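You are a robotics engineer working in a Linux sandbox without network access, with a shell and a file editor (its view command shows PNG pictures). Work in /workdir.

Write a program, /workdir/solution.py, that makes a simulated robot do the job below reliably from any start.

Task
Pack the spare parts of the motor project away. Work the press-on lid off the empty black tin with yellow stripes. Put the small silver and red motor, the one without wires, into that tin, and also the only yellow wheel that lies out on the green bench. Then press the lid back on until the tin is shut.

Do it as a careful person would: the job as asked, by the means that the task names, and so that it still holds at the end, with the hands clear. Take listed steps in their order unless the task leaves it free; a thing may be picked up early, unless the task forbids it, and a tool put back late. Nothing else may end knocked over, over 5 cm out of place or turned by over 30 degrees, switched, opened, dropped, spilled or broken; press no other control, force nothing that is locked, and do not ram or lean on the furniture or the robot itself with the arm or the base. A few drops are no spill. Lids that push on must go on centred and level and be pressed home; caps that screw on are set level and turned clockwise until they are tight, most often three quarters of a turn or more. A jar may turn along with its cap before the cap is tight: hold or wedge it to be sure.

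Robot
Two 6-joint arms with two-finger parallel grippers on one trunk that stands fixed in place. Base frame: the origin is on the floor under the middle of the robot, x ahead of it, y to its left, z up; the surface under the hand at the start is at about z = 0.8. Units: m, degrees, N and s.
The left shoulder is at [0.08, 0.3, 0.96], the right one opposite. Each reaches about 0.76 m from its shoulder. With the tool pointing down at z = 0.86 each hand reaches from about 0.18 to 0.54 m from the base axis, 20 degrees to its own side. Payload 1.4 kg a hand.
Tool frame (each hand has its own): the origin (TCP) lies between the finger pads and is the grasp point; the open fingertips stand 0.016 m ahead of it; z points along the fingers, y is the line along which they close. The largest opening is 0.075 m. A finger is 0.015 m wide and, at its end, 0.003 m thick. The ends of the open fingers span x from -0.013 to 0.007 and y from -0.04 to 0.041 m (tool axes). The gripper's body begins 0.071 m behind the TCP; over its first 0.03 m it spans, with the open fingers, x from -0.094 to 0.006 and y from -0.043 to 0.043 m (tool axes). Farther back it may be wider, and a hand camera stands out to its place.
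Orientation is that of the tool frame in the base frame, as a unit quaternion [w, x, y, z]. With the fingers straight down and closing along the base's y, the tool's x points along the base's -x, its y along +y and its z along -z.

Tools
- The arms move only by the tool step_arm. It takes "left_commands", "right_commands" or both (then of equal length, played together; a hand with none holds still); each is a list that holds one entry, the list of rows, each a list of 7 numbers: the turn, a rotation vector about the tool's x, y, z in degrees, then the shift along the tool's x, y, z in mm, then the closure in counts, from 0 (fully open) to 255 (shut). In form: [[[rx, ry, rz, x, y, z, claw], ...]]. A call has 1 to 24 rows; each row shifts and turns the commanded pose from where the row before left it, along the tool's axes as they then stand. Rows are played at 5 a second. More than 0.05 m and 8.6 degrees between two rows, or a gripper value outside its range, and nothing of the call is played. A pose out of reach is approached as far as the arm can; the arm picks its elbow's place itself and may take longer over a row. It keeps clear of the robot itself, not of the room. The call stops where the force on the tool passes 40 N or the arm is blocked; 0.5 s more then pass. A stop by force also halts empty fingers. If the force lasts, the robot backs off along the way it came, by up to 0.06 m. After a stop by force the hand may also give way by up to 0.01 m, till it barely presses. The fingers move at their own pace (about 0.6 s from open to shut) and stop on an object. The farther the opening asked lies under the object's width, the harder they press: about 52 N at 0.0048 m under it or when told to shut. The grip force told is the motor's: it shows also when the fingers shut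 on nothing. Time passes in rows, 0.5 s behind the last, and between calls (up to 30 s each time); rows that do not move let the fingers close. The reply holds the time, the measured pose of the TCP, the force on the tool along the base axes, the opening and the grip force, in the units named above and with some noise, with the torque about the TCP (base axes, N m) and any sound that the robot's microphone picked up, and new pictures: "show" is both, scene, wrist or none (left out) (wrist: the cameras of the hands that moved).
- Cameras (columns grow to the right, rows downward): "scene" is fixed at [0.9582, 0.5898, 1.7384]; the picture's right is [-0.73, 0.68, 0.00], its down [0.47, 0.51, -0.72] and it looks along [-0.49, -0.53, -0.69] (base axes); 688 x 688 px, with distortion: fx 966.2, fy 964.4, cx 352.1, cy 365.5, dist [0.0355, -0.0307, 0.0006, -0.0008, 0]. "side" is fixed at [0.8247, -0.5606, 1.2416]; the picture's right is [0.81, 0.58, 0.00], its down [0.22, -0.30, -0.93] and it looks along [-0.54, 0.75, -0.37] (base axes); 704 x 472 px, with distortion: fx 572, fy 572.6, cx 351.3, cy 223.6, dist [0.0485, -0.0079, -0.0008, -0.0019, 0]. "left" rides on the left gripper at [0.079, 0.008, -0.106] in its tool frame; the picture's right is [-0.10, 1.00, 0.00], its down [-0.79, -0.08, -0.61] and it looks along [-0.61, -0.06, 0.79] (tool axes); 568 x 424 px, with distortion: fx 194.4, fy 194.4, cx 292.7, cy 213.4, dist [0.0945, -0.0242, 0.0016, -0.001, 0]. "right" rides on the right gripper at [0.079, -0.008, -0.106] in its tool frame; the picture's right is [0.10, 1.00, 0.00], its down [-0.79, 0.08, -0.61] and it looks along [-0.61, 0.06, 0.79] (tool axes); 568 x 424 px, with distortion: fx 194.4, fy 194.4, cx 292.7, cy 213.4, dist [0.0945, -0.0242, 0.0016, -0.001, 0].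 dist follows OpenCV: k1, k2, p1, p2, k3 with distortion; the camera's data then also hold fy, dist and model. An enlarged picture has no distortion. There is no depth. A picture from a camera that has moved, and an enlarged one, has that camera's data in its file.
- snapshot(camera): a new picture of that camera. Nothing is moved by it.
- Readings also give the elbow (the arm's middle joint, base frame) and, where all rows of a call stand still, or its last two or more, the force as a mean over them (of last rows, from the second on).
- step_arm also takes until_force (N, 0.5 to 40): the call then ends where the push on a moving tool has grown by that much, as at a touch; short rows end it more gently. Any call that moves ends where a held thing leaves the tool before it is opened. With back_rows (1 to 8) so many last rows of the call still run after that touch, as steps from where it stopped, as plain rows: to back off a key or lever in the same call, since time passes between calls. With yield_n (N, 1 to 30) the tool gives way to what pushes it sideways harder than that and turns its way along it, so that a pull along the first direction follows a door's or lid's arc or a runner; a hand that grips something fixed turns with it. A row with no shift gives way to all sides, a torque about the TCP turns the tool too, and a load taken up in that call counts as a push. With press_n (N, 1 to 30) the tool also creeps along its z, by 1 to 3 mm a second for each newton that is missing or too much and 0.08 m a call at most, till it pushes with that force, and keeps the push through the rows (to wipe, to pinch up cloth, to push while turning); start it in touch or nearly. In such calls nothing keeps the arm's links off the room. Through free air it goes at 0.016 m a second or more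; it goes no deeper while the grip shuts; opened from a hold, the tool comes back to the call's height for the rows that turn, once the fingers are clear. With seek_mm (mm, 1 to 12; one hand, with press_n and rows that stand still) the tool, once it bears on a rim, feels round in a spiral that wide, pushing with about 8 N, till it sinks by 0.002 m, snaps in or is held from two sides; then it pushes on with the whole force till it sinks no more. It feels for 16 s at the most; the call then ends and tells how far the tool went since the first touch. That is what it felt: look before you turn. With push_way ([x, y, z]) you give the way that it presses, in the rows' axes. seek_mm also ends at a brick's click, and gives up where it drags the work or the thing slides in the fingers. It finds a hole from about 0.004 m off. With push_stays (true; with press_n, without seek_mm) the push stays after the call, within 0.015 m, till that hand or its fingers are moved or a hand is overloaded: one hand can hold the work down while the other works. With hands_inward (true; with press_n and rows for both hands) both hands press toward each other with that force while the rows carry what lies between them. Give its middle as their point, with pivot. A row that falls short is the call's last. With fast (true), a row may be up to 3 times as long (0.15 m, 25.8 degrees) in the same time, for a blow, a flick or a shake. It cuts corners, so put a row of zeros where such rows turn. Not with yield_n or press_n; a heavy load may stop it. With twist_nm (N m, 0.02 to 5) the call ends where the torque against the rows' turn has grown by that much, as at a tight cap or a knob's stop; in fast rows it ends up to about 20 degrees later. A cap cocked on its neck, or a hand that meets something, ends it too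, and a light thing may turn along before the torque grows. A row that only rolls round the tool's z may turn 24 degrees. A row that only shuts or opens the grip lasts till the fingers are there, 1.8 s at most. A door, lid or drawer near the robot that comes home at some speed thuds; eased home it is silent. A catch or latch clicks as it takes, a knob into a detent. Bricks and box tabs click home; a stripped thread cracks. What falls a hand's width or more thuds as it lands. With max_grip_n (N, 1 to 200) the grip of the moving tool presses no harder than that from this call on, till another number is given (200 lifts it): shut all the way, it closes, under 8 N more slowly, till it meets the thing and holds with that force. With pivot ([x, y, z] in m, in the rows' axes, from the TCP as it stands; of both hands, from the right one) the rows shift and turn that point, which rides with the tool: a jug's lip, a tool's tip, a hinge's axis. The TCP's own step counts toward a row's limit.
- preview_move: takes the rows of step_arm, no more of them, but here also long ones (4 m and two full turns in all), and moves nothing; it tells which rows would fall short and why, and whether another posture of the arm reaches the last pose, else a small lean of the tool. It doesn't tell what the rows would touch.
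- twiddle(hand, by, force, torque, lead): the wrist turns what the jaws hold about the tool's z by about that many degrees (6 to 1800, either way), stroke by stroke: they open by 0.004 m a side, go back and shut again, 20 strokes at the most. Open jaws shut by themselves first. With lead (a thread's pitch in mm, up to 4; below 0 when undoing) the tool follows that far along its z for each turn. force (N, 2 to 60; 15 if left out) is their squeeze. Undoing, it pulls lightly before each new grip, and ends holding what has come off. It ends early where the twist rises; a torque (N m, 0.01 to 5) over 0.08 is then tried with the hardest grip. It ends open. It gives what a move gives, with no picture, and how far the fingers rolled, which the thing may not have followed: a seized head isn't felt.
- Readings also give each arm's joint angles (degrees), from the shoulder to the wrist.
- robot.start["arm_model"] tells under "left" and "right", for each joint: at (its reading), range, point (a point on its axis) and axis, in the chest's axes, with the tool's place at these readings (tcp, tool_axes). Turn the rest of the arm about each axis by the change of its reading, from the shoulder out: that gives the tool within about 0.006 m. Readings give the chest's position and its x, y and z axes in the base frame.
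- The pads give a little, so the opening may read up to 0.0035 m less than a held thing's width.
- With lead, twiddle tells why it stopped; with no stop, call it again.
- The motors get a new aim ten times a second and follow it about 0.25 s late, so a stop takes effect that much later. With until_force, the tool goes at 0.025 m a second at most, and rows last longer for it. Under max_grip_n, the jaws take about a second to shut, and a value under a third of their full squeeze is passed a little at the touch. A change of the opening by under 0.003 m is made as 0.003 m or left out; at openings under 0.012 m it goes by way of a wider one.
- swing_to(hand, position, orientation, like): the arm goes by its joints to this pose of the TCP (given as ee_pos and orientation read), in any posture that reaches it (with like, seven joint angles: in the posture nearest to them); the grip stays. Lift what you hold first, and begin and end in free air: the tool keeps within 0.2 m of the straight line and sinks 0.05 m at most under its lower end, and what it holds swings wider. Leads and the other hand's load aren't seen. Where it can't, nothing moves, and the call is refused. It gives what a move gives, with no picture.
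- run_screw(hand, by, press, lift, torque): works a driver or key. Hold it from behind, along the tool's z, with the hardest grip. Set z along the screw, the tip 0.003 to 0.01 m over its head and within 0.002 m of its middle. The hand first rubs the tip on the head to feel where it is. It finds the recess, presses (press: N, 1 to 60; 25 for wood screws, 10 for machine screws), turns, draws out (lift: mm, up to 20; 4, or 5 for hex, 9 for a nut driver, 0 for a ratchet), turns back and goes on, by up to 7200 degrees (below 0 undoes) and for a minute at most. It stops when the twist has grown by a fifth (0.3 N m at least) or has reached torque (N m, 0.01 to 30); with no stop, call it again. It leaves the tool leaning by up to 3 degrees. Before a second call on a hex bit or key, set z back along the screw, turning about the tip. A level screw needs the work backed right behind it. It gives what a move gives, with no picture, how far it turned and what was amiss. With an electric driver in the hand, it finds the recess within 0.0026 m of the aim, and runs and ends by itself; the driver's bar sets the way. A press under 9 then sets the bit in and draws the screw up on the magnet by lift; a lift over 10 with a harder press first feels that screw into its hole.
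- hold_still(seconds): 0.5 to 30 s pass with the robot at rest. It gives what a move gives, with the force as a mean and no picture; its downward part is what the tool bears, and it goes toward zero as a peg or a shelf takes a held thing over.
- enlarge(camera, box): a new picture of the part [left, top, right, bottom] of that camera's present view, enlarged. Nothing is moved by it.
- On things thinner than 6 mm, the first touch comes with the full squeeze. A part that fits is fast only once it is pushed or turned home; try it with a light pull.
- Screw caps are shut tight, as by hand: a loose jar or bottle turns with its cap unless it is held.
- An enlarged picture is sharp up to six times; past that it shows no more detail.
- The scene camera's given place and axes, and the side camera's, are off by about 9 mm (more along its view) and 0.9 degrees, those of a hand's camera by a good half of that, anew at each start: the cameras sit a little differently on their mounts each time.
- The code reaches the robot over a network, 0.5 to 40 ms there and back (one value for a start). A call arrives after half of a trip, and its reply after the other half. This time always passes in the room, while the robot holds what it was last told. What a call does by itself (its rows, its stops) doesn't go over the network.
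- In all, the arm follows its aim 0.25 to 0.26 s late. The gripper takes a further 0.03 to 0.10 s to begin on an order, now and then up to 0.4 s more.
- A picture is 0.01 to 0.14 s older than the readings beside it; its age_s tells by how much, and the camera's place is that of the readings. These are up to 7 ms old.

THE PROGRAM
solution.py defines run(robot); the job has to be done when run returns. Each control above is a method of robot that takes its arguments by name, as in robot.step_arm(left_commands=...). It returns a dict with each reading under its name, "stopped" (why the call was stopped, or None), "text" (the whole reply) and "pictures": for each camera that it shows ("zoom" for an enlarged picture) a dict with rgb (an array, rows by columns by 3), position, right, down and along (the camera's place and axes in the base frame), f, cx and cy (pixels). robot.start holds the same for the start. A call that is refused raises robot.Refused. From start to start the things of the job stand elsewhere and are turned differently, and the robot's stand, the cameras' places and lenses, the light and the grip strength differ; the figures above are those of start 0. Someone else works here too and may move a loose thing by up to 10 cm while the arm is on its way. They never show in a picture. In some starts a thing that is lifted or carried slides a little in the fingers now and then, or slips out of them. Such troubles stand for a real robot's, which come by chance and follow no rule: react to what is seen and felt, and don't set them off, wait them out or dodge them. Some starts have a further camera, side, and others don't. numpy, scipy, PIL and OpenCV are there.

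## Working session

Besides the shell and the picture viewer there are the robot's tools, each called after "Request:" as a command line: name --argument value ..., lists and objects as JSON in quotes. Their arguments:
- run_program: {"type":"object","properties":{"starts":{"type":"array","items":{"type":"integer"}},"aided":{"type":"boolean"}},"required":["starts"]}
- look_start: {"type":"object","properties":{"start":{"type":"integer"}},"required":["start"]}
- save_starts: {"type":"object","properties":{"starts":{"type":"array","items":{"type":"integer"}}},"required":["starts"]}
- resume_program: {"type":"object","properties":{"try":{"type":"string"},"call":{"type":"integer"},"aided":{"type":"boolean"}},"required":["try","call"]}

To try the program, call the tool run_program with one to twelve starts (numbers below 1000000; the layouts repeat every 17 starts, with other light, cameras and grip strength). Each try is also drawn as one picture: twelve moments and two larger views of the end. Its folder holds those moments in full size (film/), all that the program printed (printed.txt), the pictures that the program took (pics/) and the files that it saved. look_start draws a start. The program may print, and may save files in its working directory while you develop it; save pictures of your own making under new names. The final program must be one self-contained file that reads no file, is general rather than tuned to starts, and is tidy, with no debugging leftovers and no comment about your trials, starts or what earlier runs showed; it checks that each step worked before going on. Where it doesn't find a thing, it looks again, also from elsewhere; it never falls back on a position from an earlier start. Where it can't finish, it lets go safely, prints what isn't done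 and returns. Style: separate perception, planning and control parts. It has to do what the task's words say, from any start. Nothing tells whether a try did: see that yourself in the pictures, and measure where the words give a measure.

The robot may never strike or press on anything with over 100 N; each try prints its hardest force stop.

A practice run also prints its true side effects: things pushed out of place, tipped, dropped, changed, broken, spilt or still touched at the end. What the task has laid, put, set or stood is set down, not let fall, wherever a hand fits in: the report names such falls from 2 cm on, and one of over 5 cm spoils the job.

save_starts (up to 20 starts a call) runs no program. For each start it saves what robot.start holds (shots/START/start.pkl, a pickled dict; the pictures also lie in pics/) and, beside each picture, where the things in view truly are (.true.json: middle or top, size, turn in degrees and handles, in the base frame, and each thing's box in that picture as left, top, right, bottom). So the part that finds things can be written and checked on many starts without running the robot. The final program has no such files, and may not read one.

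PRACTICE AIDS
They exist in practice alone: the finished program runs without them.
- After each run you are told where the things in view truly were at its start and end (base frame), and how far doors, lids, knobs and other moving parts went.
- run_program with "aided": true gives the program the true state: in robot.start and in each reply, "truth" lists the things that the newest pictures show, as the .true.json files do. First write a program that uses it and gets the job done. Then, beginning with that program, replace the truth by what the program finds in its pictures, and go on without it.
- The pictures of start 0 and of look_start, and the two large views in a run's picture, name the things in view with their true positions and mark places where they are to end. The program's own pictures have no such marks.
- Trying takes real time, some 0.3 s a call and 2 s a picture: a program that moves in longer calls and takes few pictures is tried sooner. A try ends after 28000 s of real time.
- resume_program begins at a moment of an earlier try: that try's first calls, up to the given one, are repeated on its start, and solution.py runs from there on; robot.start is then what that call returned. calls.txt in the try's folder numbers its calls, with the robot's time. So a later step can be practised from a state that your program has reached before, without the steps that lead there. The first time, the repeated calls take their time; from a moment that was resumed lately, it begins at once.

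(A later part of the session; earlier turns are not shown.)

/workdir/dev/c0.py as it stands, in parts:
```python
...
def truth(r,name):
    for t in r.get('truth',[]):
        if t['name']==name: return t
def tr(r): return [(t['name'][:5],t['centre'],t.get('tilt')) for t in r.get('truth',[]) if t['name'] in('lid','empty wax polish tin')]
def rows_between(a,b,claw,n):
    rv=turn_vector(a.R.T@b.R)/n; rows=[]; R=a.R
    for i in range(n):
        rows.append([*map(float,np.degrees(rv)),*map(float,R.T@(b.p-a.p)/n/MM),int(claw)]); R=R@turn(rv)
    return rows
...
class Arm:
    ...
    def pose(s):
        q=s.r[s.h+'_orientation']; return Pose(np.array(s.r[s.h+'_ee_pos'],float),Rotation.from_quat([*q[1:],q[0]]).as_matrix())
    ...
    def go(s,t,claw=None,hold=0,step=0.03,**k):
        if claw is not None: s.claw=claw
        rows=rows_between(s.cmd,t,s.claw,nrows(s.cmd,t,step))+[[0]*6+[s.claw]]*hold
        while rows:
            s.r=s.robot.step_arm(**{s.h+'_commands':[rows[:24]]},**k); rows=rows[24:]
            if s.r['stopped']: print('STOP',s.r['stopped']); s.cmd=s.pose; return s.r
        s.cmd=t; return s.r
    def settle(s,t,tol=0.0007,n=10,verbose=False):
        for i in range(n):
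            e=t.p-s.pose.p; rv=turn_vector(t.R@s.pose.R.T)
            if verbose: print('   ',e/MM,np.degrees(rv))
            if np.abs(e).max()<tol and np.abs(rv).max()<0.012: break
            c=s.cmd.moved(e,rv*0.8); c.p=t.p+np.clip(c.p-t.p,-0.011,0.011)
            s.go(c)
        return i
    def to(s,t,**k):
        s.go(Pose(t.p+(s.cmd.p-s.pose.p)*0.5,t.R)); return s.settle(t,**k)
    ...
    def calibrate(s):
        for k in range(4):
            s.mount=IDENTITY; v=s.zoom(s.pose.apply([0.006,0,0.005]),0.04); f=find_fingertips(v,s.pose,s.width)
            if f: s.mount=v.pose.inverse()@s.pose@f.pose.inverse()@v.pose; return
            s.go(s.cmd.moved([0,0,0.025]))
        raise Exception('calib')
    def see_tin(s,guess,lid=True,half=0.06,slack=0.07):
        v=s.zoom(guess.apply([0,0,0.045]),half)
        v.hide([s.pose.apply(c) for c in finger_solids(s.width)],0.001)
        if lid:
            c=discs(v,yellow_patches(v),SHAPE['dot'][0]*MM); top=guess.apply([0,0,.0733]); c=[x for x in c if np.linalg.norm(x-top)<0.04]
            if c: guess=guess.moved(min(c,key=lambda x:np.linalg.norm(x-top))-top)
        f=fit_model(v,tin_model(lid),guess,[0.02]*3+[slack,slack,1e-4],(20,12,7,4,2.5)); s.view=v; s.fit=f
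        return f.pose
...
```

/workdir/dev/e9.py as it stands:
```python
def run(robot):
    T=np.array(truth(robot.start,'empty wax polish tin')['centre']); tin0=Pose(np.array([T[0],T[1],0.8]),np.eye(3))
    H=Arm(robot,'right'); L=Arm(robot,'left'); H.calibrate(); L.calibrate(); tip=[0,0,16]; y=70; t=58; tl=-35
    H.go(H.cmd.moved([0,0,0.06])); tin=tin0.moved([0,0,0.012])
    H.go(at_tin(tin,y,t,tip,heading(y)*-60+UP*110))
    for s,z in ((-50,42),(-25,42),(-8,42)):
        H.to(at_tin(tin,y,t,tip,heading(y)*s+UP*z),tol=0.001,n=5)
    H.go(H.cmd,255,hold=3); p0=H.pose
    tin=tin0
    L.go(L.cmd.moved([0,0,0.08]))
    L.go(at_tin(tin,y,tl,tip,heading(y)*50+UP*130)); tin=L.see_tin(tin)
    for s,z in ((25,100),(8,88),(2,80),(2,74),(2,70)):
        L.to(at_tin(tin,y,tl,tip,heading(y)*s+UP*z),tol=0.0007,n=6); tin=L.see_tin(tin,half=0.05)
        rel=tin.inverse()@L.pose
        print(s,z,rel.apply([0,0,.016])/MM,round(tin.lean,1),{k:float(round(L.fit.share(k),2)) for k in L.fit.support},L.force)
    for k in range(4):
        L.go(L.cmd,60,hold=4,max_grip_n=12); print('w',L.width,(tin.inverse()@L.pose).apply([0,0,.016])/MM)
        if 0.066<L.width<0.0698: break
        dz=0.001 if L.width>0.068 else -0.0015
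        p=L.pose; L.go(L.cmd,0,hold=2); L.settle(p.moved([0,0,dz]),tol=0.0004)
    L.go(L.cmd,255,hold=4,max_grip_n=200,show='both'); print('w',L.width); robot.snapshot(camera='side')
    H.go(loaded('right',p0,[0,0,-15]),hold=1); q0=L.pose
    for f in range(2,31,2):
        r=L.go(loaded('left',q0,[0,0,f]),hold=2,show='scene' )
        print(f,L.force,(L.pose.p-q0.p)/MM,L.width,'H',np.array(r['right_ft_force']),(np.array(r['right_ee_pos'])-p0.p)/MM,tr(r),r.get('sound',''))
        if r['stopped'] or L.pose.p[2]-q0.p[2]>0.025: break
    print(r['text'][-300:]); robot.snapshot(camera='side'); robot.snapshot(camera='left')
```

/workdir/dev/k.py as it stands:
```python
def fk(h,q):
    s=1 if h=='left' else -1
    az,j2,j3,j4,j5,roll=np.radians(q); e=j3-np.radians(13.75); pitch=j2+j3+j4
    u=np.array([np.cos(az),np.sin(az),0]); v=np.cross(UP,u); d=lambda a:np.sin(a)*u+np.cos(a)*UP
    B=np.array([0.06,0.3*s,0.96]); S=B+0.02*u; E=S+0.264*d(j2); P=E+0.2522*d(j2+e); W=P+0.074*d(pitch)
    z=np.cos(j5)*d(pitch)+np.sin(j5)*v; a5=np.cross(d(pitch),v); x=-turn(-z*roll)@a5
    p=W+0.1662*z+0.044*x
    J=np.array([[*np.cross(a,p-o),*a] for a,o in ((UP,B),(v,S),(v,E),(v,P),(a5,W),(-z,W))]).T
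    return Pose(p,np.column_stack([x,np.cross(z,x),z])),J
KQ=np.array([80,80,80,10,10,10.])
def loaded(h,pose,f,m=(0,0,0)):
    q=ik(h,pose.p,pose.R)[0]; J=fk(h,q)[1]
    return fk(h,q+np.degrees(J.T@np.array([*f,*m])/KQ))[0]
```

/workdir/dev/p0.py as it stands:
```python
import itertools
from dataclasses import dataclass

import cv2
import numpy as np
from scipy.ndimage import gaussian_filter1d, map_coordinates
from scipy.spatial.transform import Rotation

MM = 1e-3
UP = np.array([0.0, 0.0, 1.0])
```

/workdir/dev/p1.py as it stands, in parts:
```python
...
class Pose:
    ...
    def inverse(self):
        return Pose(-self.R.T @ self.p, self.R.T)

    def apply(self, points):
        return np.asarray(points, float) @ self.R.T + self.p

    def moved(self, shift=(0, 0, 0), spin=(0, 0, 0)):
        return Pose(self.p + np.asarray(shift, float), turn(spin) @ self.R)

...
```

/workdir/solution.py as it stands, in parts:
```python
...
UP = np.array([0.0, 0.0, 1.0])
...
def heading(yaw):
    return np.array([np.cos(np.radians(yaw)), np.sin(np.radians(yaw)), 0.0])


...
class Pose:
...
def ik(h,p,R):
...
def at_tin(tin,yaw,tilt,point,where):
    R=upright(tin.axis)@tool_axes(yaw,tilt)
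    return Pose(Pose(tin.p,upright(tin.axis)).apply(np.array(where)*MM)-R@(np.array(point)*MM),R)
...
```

View /tmp/a.png

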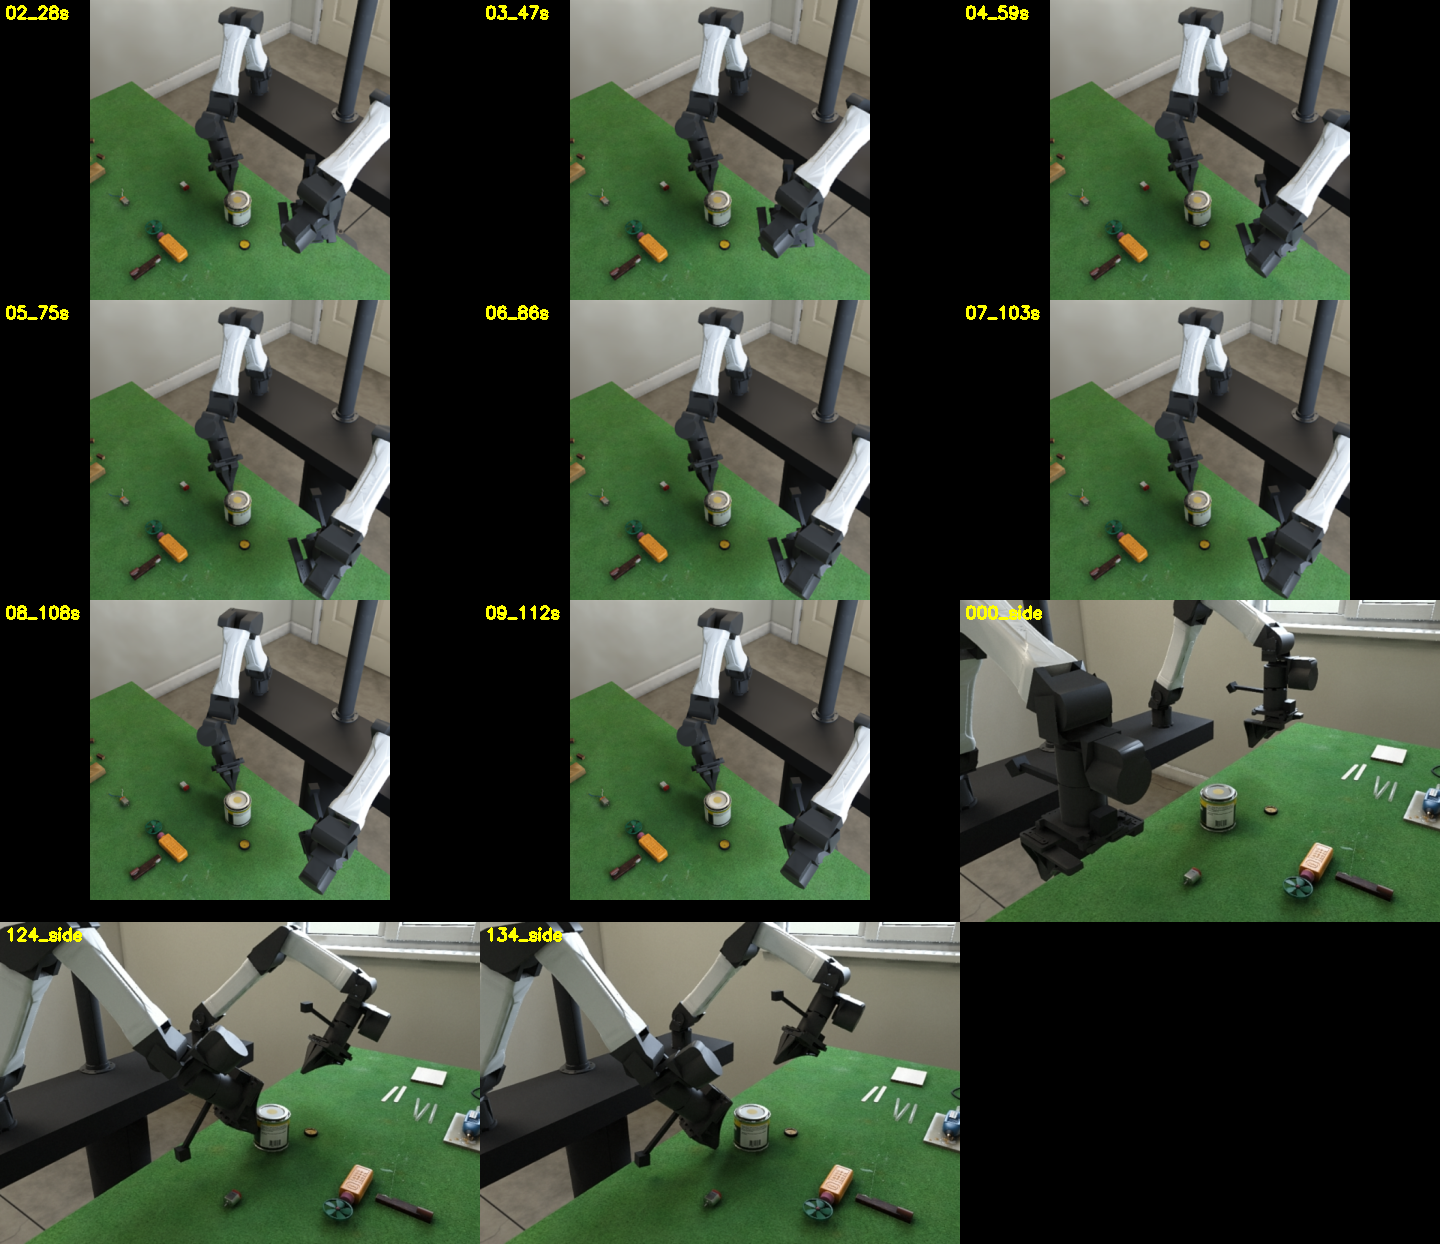

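```bash
cd /workdir; cat > /tmp/t.py <<'E'
exec(open('/workdir/solution.py').read())
tin=Pose(np.array([0.455,0.015,0.8]),np.eye(3))
for y in (70,60,50,40,30):
  for tl in (-25,-35,-43):
    o=[]
    for s,z in ((50,130),(0,72)):
        P=at_tin(tin,y,tl,[0,0,16],heading(y)*s+UP*z); o.append(ik('left',P.p,P.R))
    P=at_tin(tin,y,58,[0,0,16],heading(y)*-8+UP*40)
    print(y,tl,o[0][0].round(),o[1][0].round(),ik('right',P.p,P.R)[0].round())
E
python3 /tmp/t.py; cat runs/013_start0/pics/134_side.json | head -c 100; ls runs/013_start0
```

```text
70 -25 [-16.  50.  50.  83. -25.  85.] [-22.  49.  64.  66. -25.  92.] [ 28.  29. 116. -16.  35.  26.]
70 -35 [-13.  51.  52.  82. -35.  81.] [-19.  51.  66.  64. -35.  89.] [ 28.  29. 116. -16.  35.  26.]
70 -43 [-11.  54.  52.  82. -42.  78.] [-17.  53.  67.  63. -43.  86.] [ 28.  29. 116. -16.  35.  26.]
{"position": [0.8247, -0.5606, 1.2416], "right": [0.8126, 0.5828, 0.0], "down": [0.2185, -0.3046, -0calls.txt
film
film.png
pics
printed.txt
solution.pyTraceback (most recent call last):
  File "/tmp/t.py", line 9, in <module>
    print(y,tl,o[0][0].round(),o[1][0].round(),ik('right',P.p,P.R)[0].round())
               ^^^^^^^^^^^^^
AttributeError: 'NoneType' object has no attribute 'round'
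```

```bash
cd /workdir; python3 - <<'E'
s=open('dev/c0.py').read()
s=s.replace("""            if s.r['stopped']: print('STOP',s.r['stopped']); s.cmd=s.pose; return s.r
""","""            head=s.r['text'].split('time_s')[0].strip()
            if 'short' in head or 'commanded' in head or s.r['stopped']: print('TEXT',head[:400]); s.cmd=s.pose; return s.r
""")
s=s.replace("""    def settle(""","""    def travel(s,t,**k):
        a=ik(s.h,s.cmd.p,s.cmd.R)[0]; b=ik(s.h,t.p,t.R)[0]; n=int(max(np.abs(b-a).max()/4,np.linalg.norm(t.p-s.cmd.p)/0.025))+1
        rows=[]; c=s.cmd
        for i in range(1,n+1):
            p=fk(s.h,a+(b-a)*i/n)[0]; rows+=rows_between(c,p,s.claw,1); c=p
        while rows:
            s.r=s.robot.step_arm(**{s.h+'_commands':[rows[:24]]},**k); rows=rows[24:]
            head=s.r['text'].split('time_s')[0].strip()
            if 'short' in head or 'commanded' in head or s.r['stopped']: print('TEXT',head[:400]); s.cmd=s.pose; return s.r
        s.cmd=t
    def settle(""")
open('dev/c0.py','w').write(s)
s=open('dev/e9.py').read()
a=s.index("    H=Arm"); b=s.index("    for s,z in ((25,100)")
s=s[:a]+"""    H=Arm(robot,'right'); H.claw=255; L=Arm(robot,'left'); L.calibrate(); tip=[0,0,16]; y=70; tl=-35; p0=H.pose; tin=tin0
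    L.go(L.cmd.moved([0,0,0.04]))
    L.travel(at_tin(tin,y,tl,tip,heading(y)*30+UP*115)); print(L.r['text'][:200]); tin=L.see_tin(tin)
"""+s[b:]
s=s.replace("((25,100),","((18,98),")
open('dev/e9.py','w').write(s)
E
cat dev/p0.py dev/p1.py dev/p2.py dev/p3.py dev/ik.py dev/k.py dev/c0.py dev/e9.py > solution.py
```

```text
(no output)
```

Request:
resume_program --try "012_start0" --call 29 --aided true

```text
start 0: the program ran to its end; ended at 72 s after 61 calls; force stops 0; side effects: tin wax is still touched; tin wax/cap is still touched; picture: runs/014_start0/film.png
truly, at the start (base frame, m): empty wax polish tin middle [0.455, 0.015, 0.835], turned -75.0 degrees; spare motor middle [0.515, -0.152, 0.808], turned -90.0 degrees; push-on toy wheel middle [0.524, 0.12, 0.803], turned -104.0 degrees; lolly stick middle [0.603, 0.425, 0.801], turned -92.0 degrees; white motor lead middle [0.664, -0.252, 0.809]; wood offcut middle [0.63, -0.44, 0.805], turned -75.0 degrees; lolly stick middle [0.625, 0.44, 0.801], turned -87.0 degrees; lid middle [0.455, 0.015, 0.873], turned -75.0 degrees; wired motor middle [0.675, -0.223, 0.808], turned 90.0 degrees; blue motor lead middle [0.683, -0.256, 0.809]; hot glue stick middle [0.679, 0.381, 0.803], turned -171.0 degrees; hot glue stick middle [0.696, 0.365, 0.803], turned 177.0 degrees; sawn pine block middle [0.7, -0.385, 0.81], turned 5.0 degrees; wood offcut middle [0.615, -0.53, 0.805], turned -35.0 degrees; hot glue stick middle [0.717, 0.37, 0.803], turned 4.0 degrees; ringed propeller middle [0.669, -0.083, 0.816], turned -90.0 degrees
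truly, at the end (base frame, m): empty wax polish tin middle [0.457, 0.015, 0.835], turned -76.0 degrees; spare motor middle [0.515, -0.152, 0.808], turned -90.0 degrees; push-on toy wheel middle [0.524, 0.12, 0.803], turned -104.0 degrees; lid middle [0.457, 0.005, 0.905], turned -77.0 degrees; toy phone bottle middle [0.668, -0.003, 0.81], turned 87.0 degrees; stalked bottle cap middle [0.671, -0.064, 0.81], turned 89.0 degrees; ringed propeller middle [0.669, -0.083, 0.816], turned -90.0 degrees; notched wooden stick middle [0.748, -0.001, 0.809], turned -90.0 degrees; wired motor middle [0.675, -0.223, 0.808], turned 90.0 degrees; white motor lead middle [0.664, -0.252, 0.809]; blue motor lead middle [0.683, -0.256, 0.809]; black push-in terminal middle [0.757, -0.291, 0.809], turned to 0.0 degrees (shut 0.0, open 90.0); hot glue stick middle [0.696, 0.365, 0.803], turned 177.0 degrees; red push-in terminal middle [0.757, -0.309, 0.809], turned to 0.0 degrees (shut 0.0, open 90.0); hot glue stick middle [0.679, 0.381, 0.803], turned -171.0 degrees; lolly stick middle [0.603, 0.425, 0.801], turned -92.0 degrees
truly, parts that move: black push-in terminal turns from 0 (shut) to 90 (open) degrees: 0 at the start, 0 to 0 on the way, 0 at the end; red push-in terminal turns from 0 (shut) to 90 (open) degrees: 0 at the start, 0 to 0 on the way, 0 at the end; pinwheel pin turns from 0 (shut) to 360 (open) degrees: 0 at the start, 0 to 0 on the way, 0 at the end; wired motor shaft turns from 0 (shut) to 360 (open) degrees: 0 at the start, 0 to 0 on the way, 0 at the end
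time_s: 26.7
left_ee_pos: [0.4712, 0.0547, 0.9302]
left_orientation: [-0.239, -0.546, 0.785, -0.171]
left_ft_force: [-8.2, 1.7, -1.2]
left_wrist_torque: [0.04, -0.14, -0.05]
left_width: 0.0749
left_fi
18 98 [ 4.8  17.61 98.08] 4.2 {'rim': 0.85, 'dot': 1.0} [-3.1  0.5  0.5]
8 88 [ 1.66  6.8  88.13] 4.2 {'rim': 0.86, 'dot': 1.0} [-3.6  1.4 -1.7]
2 80 [ 0.3   1.43 80.73] 4.1 {'rim': 0.84, 'dot': 1.0} [ 4.8 -0.8  0.6]
2 74 [ 0.05  1.51 74.6 ] 3.9 {'rim': 0.84, 'dot': 1.0} [ 4.1 -0.6  1.6]
2 70 [-0.28  1.12 68.52] 4.2 {'rim': 0.8, 'dot': 1.0} [ 5.7 -1.8  0. ]
w 0.0706 [ 0.72  1.3  68.38]
w 0.0706 [ 1.46  1.38 69.54]
w 0.0706 [ 1.9   1.28 70.77]
w 0.0706 [ 1.84  1.47 71.39]
w 0.0684
2 [-1.56  0.56 -1.46] [-0.2 -1.4  4.2] 0.0684 H [-1.9 -1.5 13.2] [-2.9 -0.3 -6. ] [('empty', [0.457, 0.015, 0.835], 0), ('lid', [0.457, 0.014, 0.879], 1)] 
4 [ 8.57 -1.21 -1.06] [-0.2 -4.5  9.7] 0.0684 H [-2.6 -1.4 14.7] [-2.9 -0.3 -6. ] [('empty', [0.457, 0.015, 0.835], 0), ('lid', [0.457, 0.011, 0.885], 2)] 
6 [ 5.39 -0.73 -1.22] [ 0.3 -7.1 20.3] 0.0684 H [-1.5 -1.2 14.3] [-2.9 -0.3 -6. ] [('empty', [0.457, 0.015, 0.835], 0), ('lid', [0.457, 0.007, 0.896], 4)] 
8 [-0.29 -0.03 -2.75] [ 0.8 -8.6 28.8] 0.0684 H [-2.4 -1.5 15.4] [-2.9 -0.3 -6. ] [('empty', [0.457, 0.015, 0.835], 0), ('lid', [0.457, 0.005, 0.905], 5)] 
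ight_finger_force: 51.5
right_joint angles: [29.1, 30.5, 0.0, 116.7, -17.2, 56.2, -24.7]
right_elbow: [0.1951, -0.2251, 1.1869]
left joints allow a turn about the tool's z of: [50.0, -30.0]
chest position: [-0.0, -0.0001, 0.9601]
chest axes: [[1.0, 0.0, 0.0003], [0.0, 1.0, 0.0], [-0.0003, 0.0, 1.0]]
```

```bash
cd /workdir; ls runs/014_start0/pics/*.png | tail -16 | xargs -n1 basename | tr '\n' ' '; tail -22 runs/014_start0/calls.txt | tr '\n' ';'; python3 - <<'E'
import cv2,glob,numpy as np
P='/workdir/runs/014_start0/pics/'
sd=sorted(glob.glob(P+'*_side.png'))[-2:]; lf=sorted(glob.glob(P+'*_left.png'))[-2:]; z=sorted(glob.glob(P+'*_zoom.png'))[-1:]
ims=[cv2.resize(cv2.imread(f)[170:350,250:490],(560,420),interpolation=cv2.INTER_CUBIC) for f in sd]+[cv2.resize(cv2.imread(z[0]),(560,420))]+[cv2.resize(cv2.imread(f)[110:320,150:430],(560,420),interpolation=cv2.INTER_CUBIC) for f in lf]
ims.append(cv2.resize(cv2.imread(sd[0]),(560,420)))
cv2.imwrite('/tmp/a.png',np.vstack([np.hstack(ims[:3]),np.hstack(ims[3:])]))
E
```

```text
035_zoom.png 039_zoom.png 043_zoom.png 049_zoom.png 054_zoom.png 057_zoom.png 066_zoom.png 093_left.png 093_scene.png 094_side.png 096_scene.png 097_scene.png 098_scene.png 099_scene.png 100_side.png 101_left.png 69 52.4 s step_arm;70 53.1 s step_arm;71 53.8 s step_arm;72 54.5 s step_arm;73 56.5 s step_arm;74 57.8 s step_arm;75 58.5 s step_arm;76 59.2 s step_arm;77 59.9 s step_arm;78 60.6 s step_arm;79 62.5 s step_arm;80 63.9 s step_arm;81 64.6 s step_arm;82 66.3 s step_arm;83 66.3 s snapshot;84 67.9 s step_arm;85 69.0 s step_arm;86 70.1 s step_arm;87 71.2 s step_arm;88 72.4 s step_arm;89 72.4 s snapshot;90 72.5 s snapshot;
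```

View /tmp/a.png

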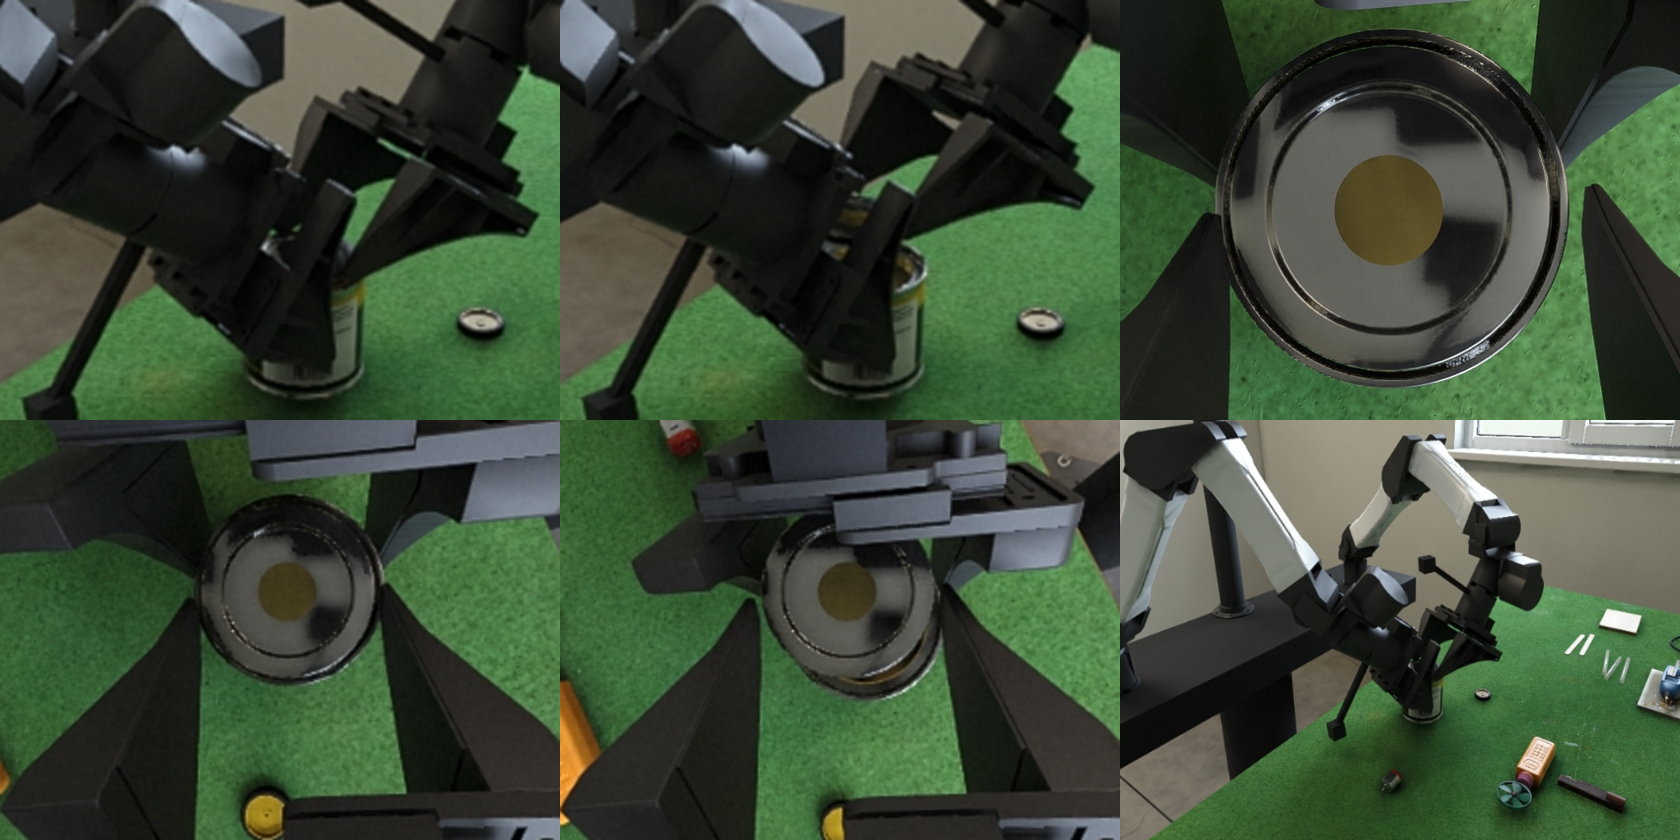

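```bash
cd /workdir; cat > dev/e10.py <<'E'
def run(robot):
    H=Arm(robot,'right'); H.claw=255; L=Arm(robot,'left'); p0=L.pose
    def rep(tag): print(tag,L.width,L.r['left_finger_force'],(L.pose.p-p0.p)/MM,L.force,tr(L.r),L.r['text'].split('time_s')[0][:150],[ (k,L.r[k]) for k in L.r if 'sound' in k or 'hear' in k])
    for g in (5,12,20,30,40,200):
        L.go(L.cmd,255,hold=4,max_grip_n=g,show='scene'); rep(g)
    H.go(H.cmd,0,hold=3)
    for k in range(5):
        L.go(L.cmd.moved([0,0,0.004]),hold=2,show='scene'); rep('up')
E
cat dev/p0.py dev/p1.py dev/p2.py dev/p3.py dev/ik.py dev/k.py dev/c0.py dev/e10.py > solution.py
```

```text
(no output)
```

Request:
resume_program --try "014_start0" --call 81 --aided true

```text
start 0: the program ran to its end; ended at 82 s after 14 calls; force stops 0; side effects: tin wax/cap is still touched; picture: runs/015_start0/film.png
truly, at the start (base frame, m): empty wax polish tin middle [0.455, 0.015, 0.835], turned -75.0 degrees; spare motor middle [0.515, -0.152, 0.808], turned -90.0 degrees; push-on toy wheel middle [0.524, 0.12, 0.803], turned -104.0 degrees; lolly stick middle [0.603, 0.425, 0.801], turned -92.0 degrees; white motor lead middle [0.664, -0.252, 0.809]; wood offcut middle [0.63, -0.44, 0.805], turned -75.0 degrees; lolly stick middle [0.625, 0.44, 0.801], turned -87.0 degrees; lid middle [0.455, 0.015, 0.873], turned -75.0 degrees; wired motor middle [0.675, -0.223, 0.808], turned 90.0 degrees; blue motor lead middle [0.683, -0.256, 0.809]; hot glue stick middle [0.679, 0.381, 0.803], turned -171.0 degrees; hot glue stick middle [0.696, 0.365, 0.803], turned 177.0 degrees; sawn pine block middle [0.7, -0.385, 0.81], turned 5.0 degrees; wood offcut middle [0.615, -0.53, 0.805], turned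 -35.0 degrees; hot glue stick middle [0.717, 0.37, 0.803], turned 4.0 degrees; ringed propeller middle [0.669, -0.083, 0.816], turned -90.0 degrees
truly, at the end (base frame, m): empty wax polish tin middle [0.457, 0.015, 0.835], turned -76.0 degrees; spare motor middle [0.515, -0.152, 0.808], turned -90.0 degrees; push-on toy wheel middle [0.524, 0.12, 0.803], turned -104.0 degrees; lid middle [0.457, 0.015, 0.89], turned -76.0 degrees; toy phone bottle middle [0.668, -0.003, 0.81], turned 87.0 degrees; stalked bottle cap middle [0.671, -0.064, 0.81], turned 89.0 degrees; ringed propeller middle [0.669, -0.083, 0.816], turned -90.0 degrees; pinwheel pin middle [0.669, -0.083, 0.816], turned to 0.0 degrees (shut 0.0, open 360.0); notched wooden stick middle [0.748, -0.001, 0.809], turned -90.0 degrees; wired motor shaft middle [0.675, -0.204, 0.807], turned to 0.0 degrees (shut 0.0, open 360.0); wired motor middle [0.675, -0.223, 0.808], turned 90.0 degrees; white motor lead middle [0.664, -0.252, 0.809]; white motor lead end middle [0.652, -0.279, 0.801], turned 26.0 degrees; blue motor lead middle [0.683, -0.256, 0.809]; black push-in terminal middle [0.757, -0.291, 0.809], turned to 0.0 degrees (shut 0.0, open 90.0); hot glue stick middle [0.696, 0.365, 0.803], turned 177.0 degrees
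truly, parts that move: black push-in terminal turns from 0 (shut) to 90 (open) degrees: 0 at the start, 0 to 0 on the way, 0 at the end; red push-in terminal turns from 0 (shut) to 90 (open) degrees: 0 at the start, 0 to 0 on the way, 0 at the end; pinwheel pin turns from 0 (shut) to 360 (open) degrees: 0 at the start, 0 to 0 on the way, 0 at the end; wired motor shaft turns from 0 (shut) to 360 (open) degrees: 0 at the start, 0 to 0 on the way, 0 at the end
5 0.0691 4.7 [-0.8  0.2  0.5] [ 0.46  0.07 -0.14] [('empty', [0.457, 0.015, 0.836], 0), ('lid', [0.457, 0.015, 0.873], 0)]  []
12 0.0691 9.3 [-0.6  0.4  0.7] [-0.58  0.19 -0.02] [('empty', [0.457, 0.015, 0.836], 0), ('lid', [0.457, 0.015, 0.873], 0)]  []
20 0.0688 19.2 [-0.4  0.6  0.7] [-0.84 -0.07 -0.08] [('empty', [0.457, 0.015, 0.836], 0), ('lid', [0.457, 0.015, 0.873], 0)]  []
30 0.0688 30.4 [-0.5  0.4  0.8] [ 0.37 -0.05  0.17] [('empty', [0.457, 0.015, 0.836], 0), ('lid', [0.457, 0.015, 0.873], 0)]  []
40 0.0688 30.5 [-0.5  0.5  0.8] [-0.01 -0.05 -0.13] [('empty', [0.457, 0.015, 0.836], 0), ('lid', [0.457, 0.015, 0.873], 0)]  []
200 0.0684 50.7 [-0.3  0.6  0.8] [-2.26  0.41 -0.16] [('empty', [0.457, 0.015, 0.836], 0), ('lid', [0.457, 0.015, 0.873], 0)]  []
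up 0.0684 50.4 [-0.6  0.1  4.9] [-1.34  0.57 -1.94] [('empty', [0.457, 0.015, 0.835], 0), ('lid', [0.457, 0.015, 0.877], 0)]  []
up 0.0684 50.7 [-1.3  0.2  6.1] [-0.68  0.45 -2.2 ] [('empty', [0.457, 0.015, 0.835], 0), ('lid', [0.456, 0.015, 0.878], 1)]  []
up 0.0684 50.4 [-1.7  0.  10. ] [ 2.41  0.02 -1.95] [('empty', [0.457, 0.015, 0.835], 0), ('lid', [0.456, 0.016, 0.882], 0)]  []
up 0.0684 50.4 [-1.7  0.  12.4] [-0.43  0.23 -2.69] [('empty', [0.457, 0.015, 0.835], 0), ('lid', [0.456, 0.016, 0.885], 1)]  []
up 0.0684 50.6 [-1.1 -0.2 17.7] [-1.44  0.3  -2.53] [('empty', [0.457, 0.015, 0.835], 0), ('lid', [0.457, 0.015, 0.89], 0)]  []
```

```bash
cd /workdir; cat > dev/e11.py <<'E'
def run(robot):
    T=np.array(truth(robot.start,'empty wax polish tin')['centre']); tin=Pose(np.array([T[0],T[1],0.8]),np.eye(3))
    L=Arm(robot,'left'); L.calibrate(); yaw=-40; tip=[0,0,16]; tl=5
    L.go(L.cmd.moved([0,0,0.05]))
    L.travel(at_tin(tin,yaw,tl,tip,[0,0,120])); tin=L.see_tin(tin)
    for z in (92,81,75,71.5):
        L.to(at_tin(tin,yaw,tl,tip,[0,0,z]),tol=0.0006,n=7); tin=L.see_tin(tin)
    p0=L.pose; print((tin.inverse()@p0).apply([0,0,.016])/MM)
    def rep(tag): print(tag,L.width,L.r['left_finger_force'],(L.pose.p-p0.p)/MM,L.force,tr(L.r),L.r['text'].split('time_s')[0][:150])
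    L.go(L.cmd,255,hold=4,max_grip_n=12,show='scene'); rep(12)
    L.go(L.cmd.moved([0,0,0.012]),hold=2,show='scene'); rep('up')
    L.go(L.cmd,255,hold=4,max_grip_n=200,show='scene'); rep(200)
E
cat dev/p0.py dev/p1.py dev/p2.py dev/p3.py dev/ik.py dev/k.py dev/c0.py dev/e11.py > solution.py
```

```text
(no output)
```

Request:
run_program --starts '[0,4]' --aided true

```text
start 0: the program crashed; ended at 1 s after 2 calls; force stops 0; side effects: none; picture: runs/016_start0/film.png
truly, at the start (base frame, m): empty wax polish tin middle [0.455, 0.015, 0.835], turned -75.0 degrees; spare motor middle [0.515, -0.152, 0.808], turned -90.0 degrees; push-on toy wheel middle [0.524, 0.12, 0.803], turned -104.0 degrees; lolly stick middle [0.603, 0.425, 0.801], turned -92.0 degrees; white motor lead middle [0.664, -0.252, 0.809]; wood offcut middle [0.63, -0.44, 0.805], turned -75.0 degrees; lolly stick middle [0.625, 0.44, 0.801], turned -87.0 degrees; lid middle [0.455, 0.015, 0.873], turned -75.0 degrees; wired motor middle [0.675, -0.223, 0.808], turned 90.0 degrees; blue motor lead middle [0.683, -0.256, 0.809]; hot glue stick middle [0.679, 0.381, 0.803], turned -171.0 degrees; hot glue stick middle [0.696, 0.365, 0.803], turned 177.0 degrees; sawn pine block middle [0.7, -0.385, 0.81], turned 5.0 degrees; wood offcut middle [0.615, -0.53, 0.805], turned -35.0 degrees; hot glue stick middle [0.717, 0.37, 0.803], turned 4.0 degrees; ringed propeller middle [0.669, -0.083, 0.816], turned -90.0 degrees
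truly, at the end (base frame, m): empty wax polish tin middle [0.455, 0.015, 0.835], turned -75.0 degrees; spare motor middle [0.515, -0.152, 0.808], turned -90.0 degrees; push-on toy wheel middle [0.524, 0.12, 0.803], turned -104.0 degrees; lolly stick middle [0.603, 0.425, 0.801], turned -92.0 degrees; white motor lead middle [0.664, -0.252, 0.809]; wood offcut middle [0.63, -0.44, 0.805], turned -75.0 degrees; wired motor middle [0.675, -0.223, 0.808], turned 90.0 degrees; lid middle [0.455, 0.015, 0.873], turned -75.0 degrees; blue motor lead middle [0.683, -0.256, 0.809]; lolly stick middle [0.625, 0.44, 0.801], turned -87.0 degrees; sawn pine block middle [0.7, -0.385, 0.81], turned 5.0 degrees; hot glue stick middle [0.679, 0.381, 0.803], turned -171.0 degrees; wood offcut middle [0.615, -0.53, 0.805], turned -35.0 degrees; hot glue stick middle [0.696, 0.365, 0.803], turned 177.0 degrees; ringed propeller middle [0.669, -0.083, 0.816], turned -90.0 degrees; hot glue stick middle [0.717, 0.37, 0.803], turned 4.0 degrees
Traceback (most recent call last):
  File "solution.py", line 445, in run
    L.travel(at_tin(tin,yaw,tl,tip,[0,0,120])); tin=L.see_tin(tin)
    ~~~~~~~~^^^^^^^^^^^^^^^^^^^^^^^^^^^^^^^^^^
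  File "solution.py", line 396, in travel
    a=ik(s.h,s.cmd.p,s.cmd.R)[0]; b=ik(s.h,t.p,t.R)[0]; n=int(max(np.abs(b-a).max()/4,np.linalg.norm(t.p-s.cmd.p)/0.025))+1
                                                                         ~^~
TypeError: unsupported operand type(s) for -: 'NoneType' and 'float'

start 4: the program ran to its end; ended at 26 s after 34 calls; force stops 0; side effects: tin wax/cap is still touched; picture: runs/016_start4/film.png
truly, at the start (base frame, m): empty wax polish tin middle [0.389, 0.058, 0.835], turned 91.0 degrees; spare motor middle [0.415, -0.152, 0.808], turned -90.0 degrees; push-on toy wheel middle [0.403, 0.174, 0.803], turned -45.0 degrees; red spare motor shaft middle [0.415, -0.171, 0.807], turned to 0.0 degrees (shut 0.0, open 360.0); white motor lead middle [0.564, -0.252, 0.809]; lolly stick middle [0.503, 0.425, 0.801], turned -92.0 degrees; blue motor lead middle [0.583, -0.256, 0.809]; wood offcut middle [0.53, -0.44, 0.805], turned -75.0 degrees; wired motor middle [0.575, -0.223, 0.808], turned 90.0 degrees; lolly stick middle [0.525, 0.44, 0.801], turned -87.0 degrees; hot glue stick middle [0.579, 0.381, 0.803], turned -171.0 degrees; hot glue stick middle [0.596, 0.365, 0.803], turned 177.0 degrees; sawn pine block middle [0.6, -0.385, 0.81], turned 5.0 degrees; lid middle [0.389, 0.058, 0.873], turned 91.0 degrees; hot glue stick middle [0.617, 0.37, 0.803], turned 4.0 degrees; wood offcut middle [0.515, -0.53, 0.805], turned -35.0 degrees
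truly, at the end (base frame, m): empty wax polish tin middle [0.387, 0.059, 0.84], turned 87.0 degrees; spare motor middle [0.415, -0.152, 0.808], turned -90.0 degrees; push-on toy wheel middle [0.403, 0.174, 0.803], turned -45.0 degrees; lid middle [0.388, 0.059, 0.877], turned 87.0 degrees; red spare motor shaft middle [0.415, -0.171, 0.807], turned to 0.0 degrees (shut 0.0, open 360.0); white motor lead middle [0.564, -0.252, 0.809]; blue motor lead middle [0.583, -0.256, 0.809]; wood offcut middle [0.53, -0.44, 0.805], turned -75.0 degrees; wired motor middle [0.575, -0.223, 0.808], turned 90.0 degrees; toy phone bottle middle [0.568, -0.003, 0.81], turned 87.0 degrees; sawn pine block middle [0.6, -0.385, 0.81], turned 5.0 degrees; stalked bottle cap middle [0.571, -0.064, 0.81], turned 89.0 degrees; ringed propeller middle [0.569, -0.083, 0.816], turned -90.0 degrees; wood offcut middle [0.515, -0.53, 0.805], turned -35.0 degrees; red push-in terminal middle [0.657, -0.309, 0.809], turned to 0.0 degrees (shut 0.0, open 90.0); black push-in terminal middle [0.657, -0.291, 0.809], turned to 0.0 degrees (shut 0.0, open 90.0)
truly, parts that move: red spare motor shaft turns from 0 (shut) to 360 (open) degrees: 0 at the start, 0 to 0 on the way, 0 at the end; red push-in terminal turns from 0 (shut) to 90 (open) degrees: 0 at the start, 0 to 0 on the way, 0 at the end; black push-in terminal turns from 0 (shut) to 90 (open) degrees: 0 at the start, 0 to 0 on the way, 0 at the end
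[-0.51  0.88 71.6 ]
12 0.0696 13.6 [ 0.6  0.  -1.2] [-0.5   0.36  0.28] [('empty', [0.389, 0.058, 0.835], 0), ('lid', [0.389, 0.058, 0.873], 0)] 
up 0.069 11.6 [-2.6  2.6  3.9] [-5.57  3.67 -5.04] [('empty', [0.387, 0.06, 0.84], 1), ('lid', [0.387, 0.06, 0.877], 1)] 
200 0.0684 55.1 [-2.3  2.2  3.8] [-1.01  0.8  -3.42] [('empty', [0.387, 0.059, 0.84], 1), ('lid', [0.388, 0.059, 0.877], 1)]
```

```bash
cd /workdir; grep -n enlarge runs/014_start0/calls.txt | tr '\n' ';'; cat > dev/e10.py <<'E'
def run(robot):
    H=Arm(robot,'right'); H.claw=255; L=Arm(robot,'left'); p0=L.pose
    def rep(tag): print(tag,L.width,L.r['left_finger_force'],(L.pose.p-p0.p)/MM,L.force,np.array(L.r['right_ft_force']),tr(L.r),L.r['text'].split('time_s')[0][:150])
    H.go(H.cmd,0,hold=3)
    L.settle(p0.moved([0,0,-0.002]),tol=0.0005)
    L.go(L.cmd,255,hold=4,max_grip_n=12,show='scene'); rep('grip'); c=L.cmd
    L.go(c.moved([0,0,0.008]),hold=2,show='scene'); rep('up')
    L.go(c.moved([0,0,-0.002]),hold=2,show='scene'); rep('down')
    L.go(c,hold=2,max_grip_n=200)
    H.go(H.cmd,255,hold=4,max_grip_n=30); L.go(L.cmd,hold=2,show='scene'); rep('held'); q0=L.pose; h0=H.pose
    H.go(loaded('right',h0,[0,0,-10]),hold=1); L.go(L.cmd,hold=2,show='scene'); rep('pressed')
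    for f in np.arange(1,16,1.):
        r=L.go(loaded('left',q0,[0,0,f]),hold=2,show='scene'); rep(f)
        if L.pose.p[2]-q0.p[2]>0.012: break
    print(r['text'])
E
cat dev/p0.py dev/p1.py dev/p2.py dev/p3.py dev/ik.py dev/k.py dev/c0.py dev/e10.py > solution.py
```

```text
1:1 0.1 s enlarge;2:2 0.2 s enlarge;5:5 4.7 s enlarge;11:11 8.6 s enlarge;18:18 13.0 s enlarge;25:25 17.4 s enlarge;28:28 19.1 s enlarge;31:31 20.8 s enlarge;34:34 26.7 s enlarge;38:38 29.0 s enlarge;43:43 31.9 s enlarge;48:48 34.9 s enlarge;51:51 36.4 s enlarge;59:59 41.6 s enlarge;
```

Request:
resume_program --try "014_start0" --call 51 --aided true

```text
start 0: the program ran to its end; ended at 56 s after 18 calls; force stops 0; side effects: tin wax is still touched; tin wax/cap is still touched; picture: runs/017_start0/film.png
truly, at the start (base frame, m): empty wax polish tin middle [0.455, 0.015, 0.835], turned -75.0 degrees; spare motor middle [0.515, -0.152, 0.808], turned -90.0 degrees; push-on toy wheel middle [0.524, 0.12, 0.803], turned -104.0 degrees; lolly stick middle [0.603, 0.425, 0.801], turned -92.0 degrees; white motor lead middle [0.664, -0.252, 0.809]; wood offcut middle [0.63, -0.44, 0.805], turned -75.0 degrees; lolly stick middle [0.625, 0.44, 0.801], turned -87.0 degrees; lid middle [0.455, 0.015, 0.873], turned -75.0 degrees; wired motor middle [0.675, -0.223, 0.808], turned 90.0 degrees; blue motor lead middle [0.683, -0.256, 0.809]; hot glue stick middle [0.679, 0.381, 0.803], turned -171.0 degrees; hot glue stick middle [0.696, 0.365, 0.803], turned 177.0 degrees; sawn pine block middle [0.7, -0.385, 0.81], turned 5.0 degrees; wood offcut middle [0.615, -0.53, 0.805], turned -35.0 degrees; hot glue stick middle [0.717, 0.37, 0.803], turned 4.0 degrees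; ringed propeller middle [0.669, -0.083, 0.816], turned -90.0 degrees
truly, at the end (base frame, m): empty wax polish tin middle [0.456, 0.015, 0.835], turned -76.0 degrees; spare motor middle [0.515, -0.152, 0.808], turned -90.0 degrees; push-on toy wheel middle [0.524, 0.12, 0.803], turned -104.0 degrees; lid middle [0.454, 0.008, 0.889], turned -75.0 degrees; toy phone bottle middle [0.668, -0.003, 0.81], turned 87.0 degrees; stalked bottle cap middle [0.671, -0.064, 0.81], turned 89.0 degrees; ringed propeller middle [0.669, -0.083, 0.816], turned -90.0 degrees; pinwheel pin middle [0.669, -0.083, 0.816], turned to 0.0 degrees (shut 0.0, open 360.0); notched wooden stick middle [0.748, -0.001, 0.809], turned -90.0 degrees; wired motor shaft middle [0.675, -0.204, 0.807], turned to 0.0 degrees (shut 0.0, open 360.0); wired motor middle [0.675, -0.223, 0.808], turned 90.0 degrees; white motor lead middle [0.664, -0.252, 0.809]; white motor lead end middle [0.652, -0.279, 0.801], turned 26.0 degrees; blue motor lead middle [0.683, -0.256, 0.809]; black push-in terminal middle [0.757, -0.291, 0.809], turned to 0.0 degrees (shut 0.0, open 90.0); hot glue stick middle [0.696, 0.365, 0.803], turned 177.0 degrees
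truly, parts that move: black push-in terminal turns from 0 (shut) to 90 (open) degrees: 0 at the start, 0 to 0 on the way, 0 at the end; red push-in terminal turns from 0 (shut) to 90 (open) degrees: 0 at the start, 0 to 0 on the way, 0 at the end; pinwheel pin turns from 0 (shut) to 360 (open) degrees: 0 at the start, 0 to 0 on the way, 0 at the end; wired motor shaft turns from 0 (shut) to 360 (open) degrees: 0 at the start, 0 to 0 on the way, 0 at the end
grip 0.0688 12.4 [ 0.5  0.1 -1.7] [-0.98  0.34  0.96] [-2.8 -1.1  1.1] [('empty', [0.456, 0.015, 0.836], 0), ('lid', [0.456, 0.015, 0.873], 0)] 
up 0.0688 12.0 [-0.2  0.  -1.4] [-1.15 -0.01 -1.63] [-2.8 -2.4  1.5] [('empty', [0.456, 0.015, 0.836], 0), ('lid', [0.456, 0.015, 0.873], 0)] 
down 0.0688 11.9 [ 0.4  0.3 -1.8] [1.38 0.05 2.47] [-2.8 -1.6  1.4] [('empty', [0.456, 0.015, 0.835], 0), ('lid', [0.456, 0.015, 0.873], 0)] 
held 0.0684 50.1 [-0.1  0.3 -1.8] [-3.22  0.72  0.4 ] [ 0.2 -1.   0.8] [('empty', [0.456, 0.015, 0.835], 0), ('lid', [0.455, 0.015, 0.873], 0)] 
pressed 0.0684 50.2 [ 0.   0.3 -1.8] [-2.92  0.87  0.5 ] [-1.7 -1.  11.4] [('empty', [0.456, 0.015, 0.835], 0), ('lid', [0.455, 0.015, 0.873], 0)] 
1.0 0.0684 50.2 [ 0.7 -0.3  0.6] [ 2.1  -0.45  0.29] [-1.8 -1.2 10.8] [('empty', [0.456, 0.015, 0.835], 0), ('lid', [0.456, 0.015, 0.876], 0)] 
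2.0 0.0684 50.4 [ 0.5 -0.9  0.9] [-1.17  0.31 -0.73] [-1.6 -1.7 11.3] [('empty', [0.456, 0.015, 0.835], 0), ('lid', [0.456, 0.015, 0.876], 0)] 
3.0 0.0684 50.6 [ 0.5 -1.   1.5] [-0.41  0.42 -1.39] [-2.1 -2.1 10.9] [('empty', [0.456, 0.015, 0.835], 0), ('lid', [0.456, 0.015, 0.876], 0)] 
4.0 0.0684 50.3 [-0.2 -3.   4.6] [ 0.99 -0.11 -1.46] [-1.9 -1.1 10.2] [('empty', [0.456, 0.015, 0.835], 0), ('lid', [0.455, 0.012, 0.88], 2)] 
5.0 0.0684 49.8 [-0.1 -5.3  9.2] [ 4.56 -0.93 -1.08] [-1.6 -1.7 12.1] [('empty', [0.456, 0.015, 0.835], 0), ('lid', [0.455, 0.009, 0.885], 3)] 
6.0 0.0684 50.6 [-0.7 -6.8 13.6] [ 4.22 -0.73 -1.76] [-1.7 -1.9 11.4] [('empty', [0.456, 0.015, 0.835], 0), ('lid', [0.454, 0.008, 0.889], 4)] 
time_s: 56.0
left_ee_pos: [0.464, 0.0228, 0.9055]
left_orientation: [-0.296, -0.549, 0.762, -0.176]
left_ft_force: [2.6, -0.6, -1.4]
left_mean force: [4.22, -0.73, -1.76]
left_wrist_torque: [0.07, -0.01, -0.01]
left_width: 0.0684
left_finger_force: 50.6
left_joint angles: [17.7, 54.9, 0.0, 56.6, 73.4, 50.0, 87.4]
left_elbow: [0.285, 0.2281, 1.1119]
right_ee_pos: [0.4448, 0.0028, 0.8431]
right_orientation: [0.399, -0.502, 0.715, 0.28]
right_ft_force: [-1.7, -1.9, 11.4]
right_mean force: [-1.58, -1.72, 10.76]
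right_wrist_torque: [0.01, -0.09, -0.04]
right_width: 0.0706
right_finger_force: 30.8
right_joint angles: [29.1, 30.4, 0.0, 116.8, -17.8, 56.0, -24.6]
right_elbow: [0.194, -0.2251, 1.1879]
left joints allow a turn about the tool's z of: [50.0, -30.0]
chest position: [-0.0, -0.0001, 0.9601]
chest axes: [[1.0, 0.0, 0.0002], [0.0, 1.0, 0.0], [-0.0002, 0.0, 1.0]]
```

```bash
cd /workdir; cat > dev/e10.py <<'E'
def run(robot):
    H=Arm(robot,'right'); H.claw=255; L=Arm(robot,'left'); p0=L.pose
    def rep(tag): print(tag,L.width,(L.pose.p-p0.p)/MM,L.force,np.array(L.r['right_ft_force']),[t[1] for t in tr(L.r)],L.r['text'].split('time_s')[0][:150])
    H.go(H.cmd,0,hold=3)
    L.settle(p0.moved([0,0,-0.002]),tol=0.0005)
    L.go(L.cmd,255,hold=4,max_grip_n=12,show='scene'); rep('grip'); c=L.cmd
    def test(tag):
        L.go(c.moved([0,0,0.016]),hold=1,show='scene'); rep(tag+' up')
        L.go(c.moved([0,0,-0.003]),hold=1); L.go(c,hold=1,show='scene'); rep('down')
    test('first')
    L.go(c,hold=2,max_grip_n=200); test('full')
    for g in (8,30,200):
        H.go(H.cmd,255,hold=4,max_grip_n=g); L.go(c,hold=1,show='scene'); rep('held'); H.go(H.cmd,0,hold=3); test('after %d'%g)
E
cat dev/p0.py dev/p1.py dev/p2.py dev/p3.py dev/ik.py dev/k.py dev/c0.py dev/e10.py > solution.py
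```

```text
(no output)
```

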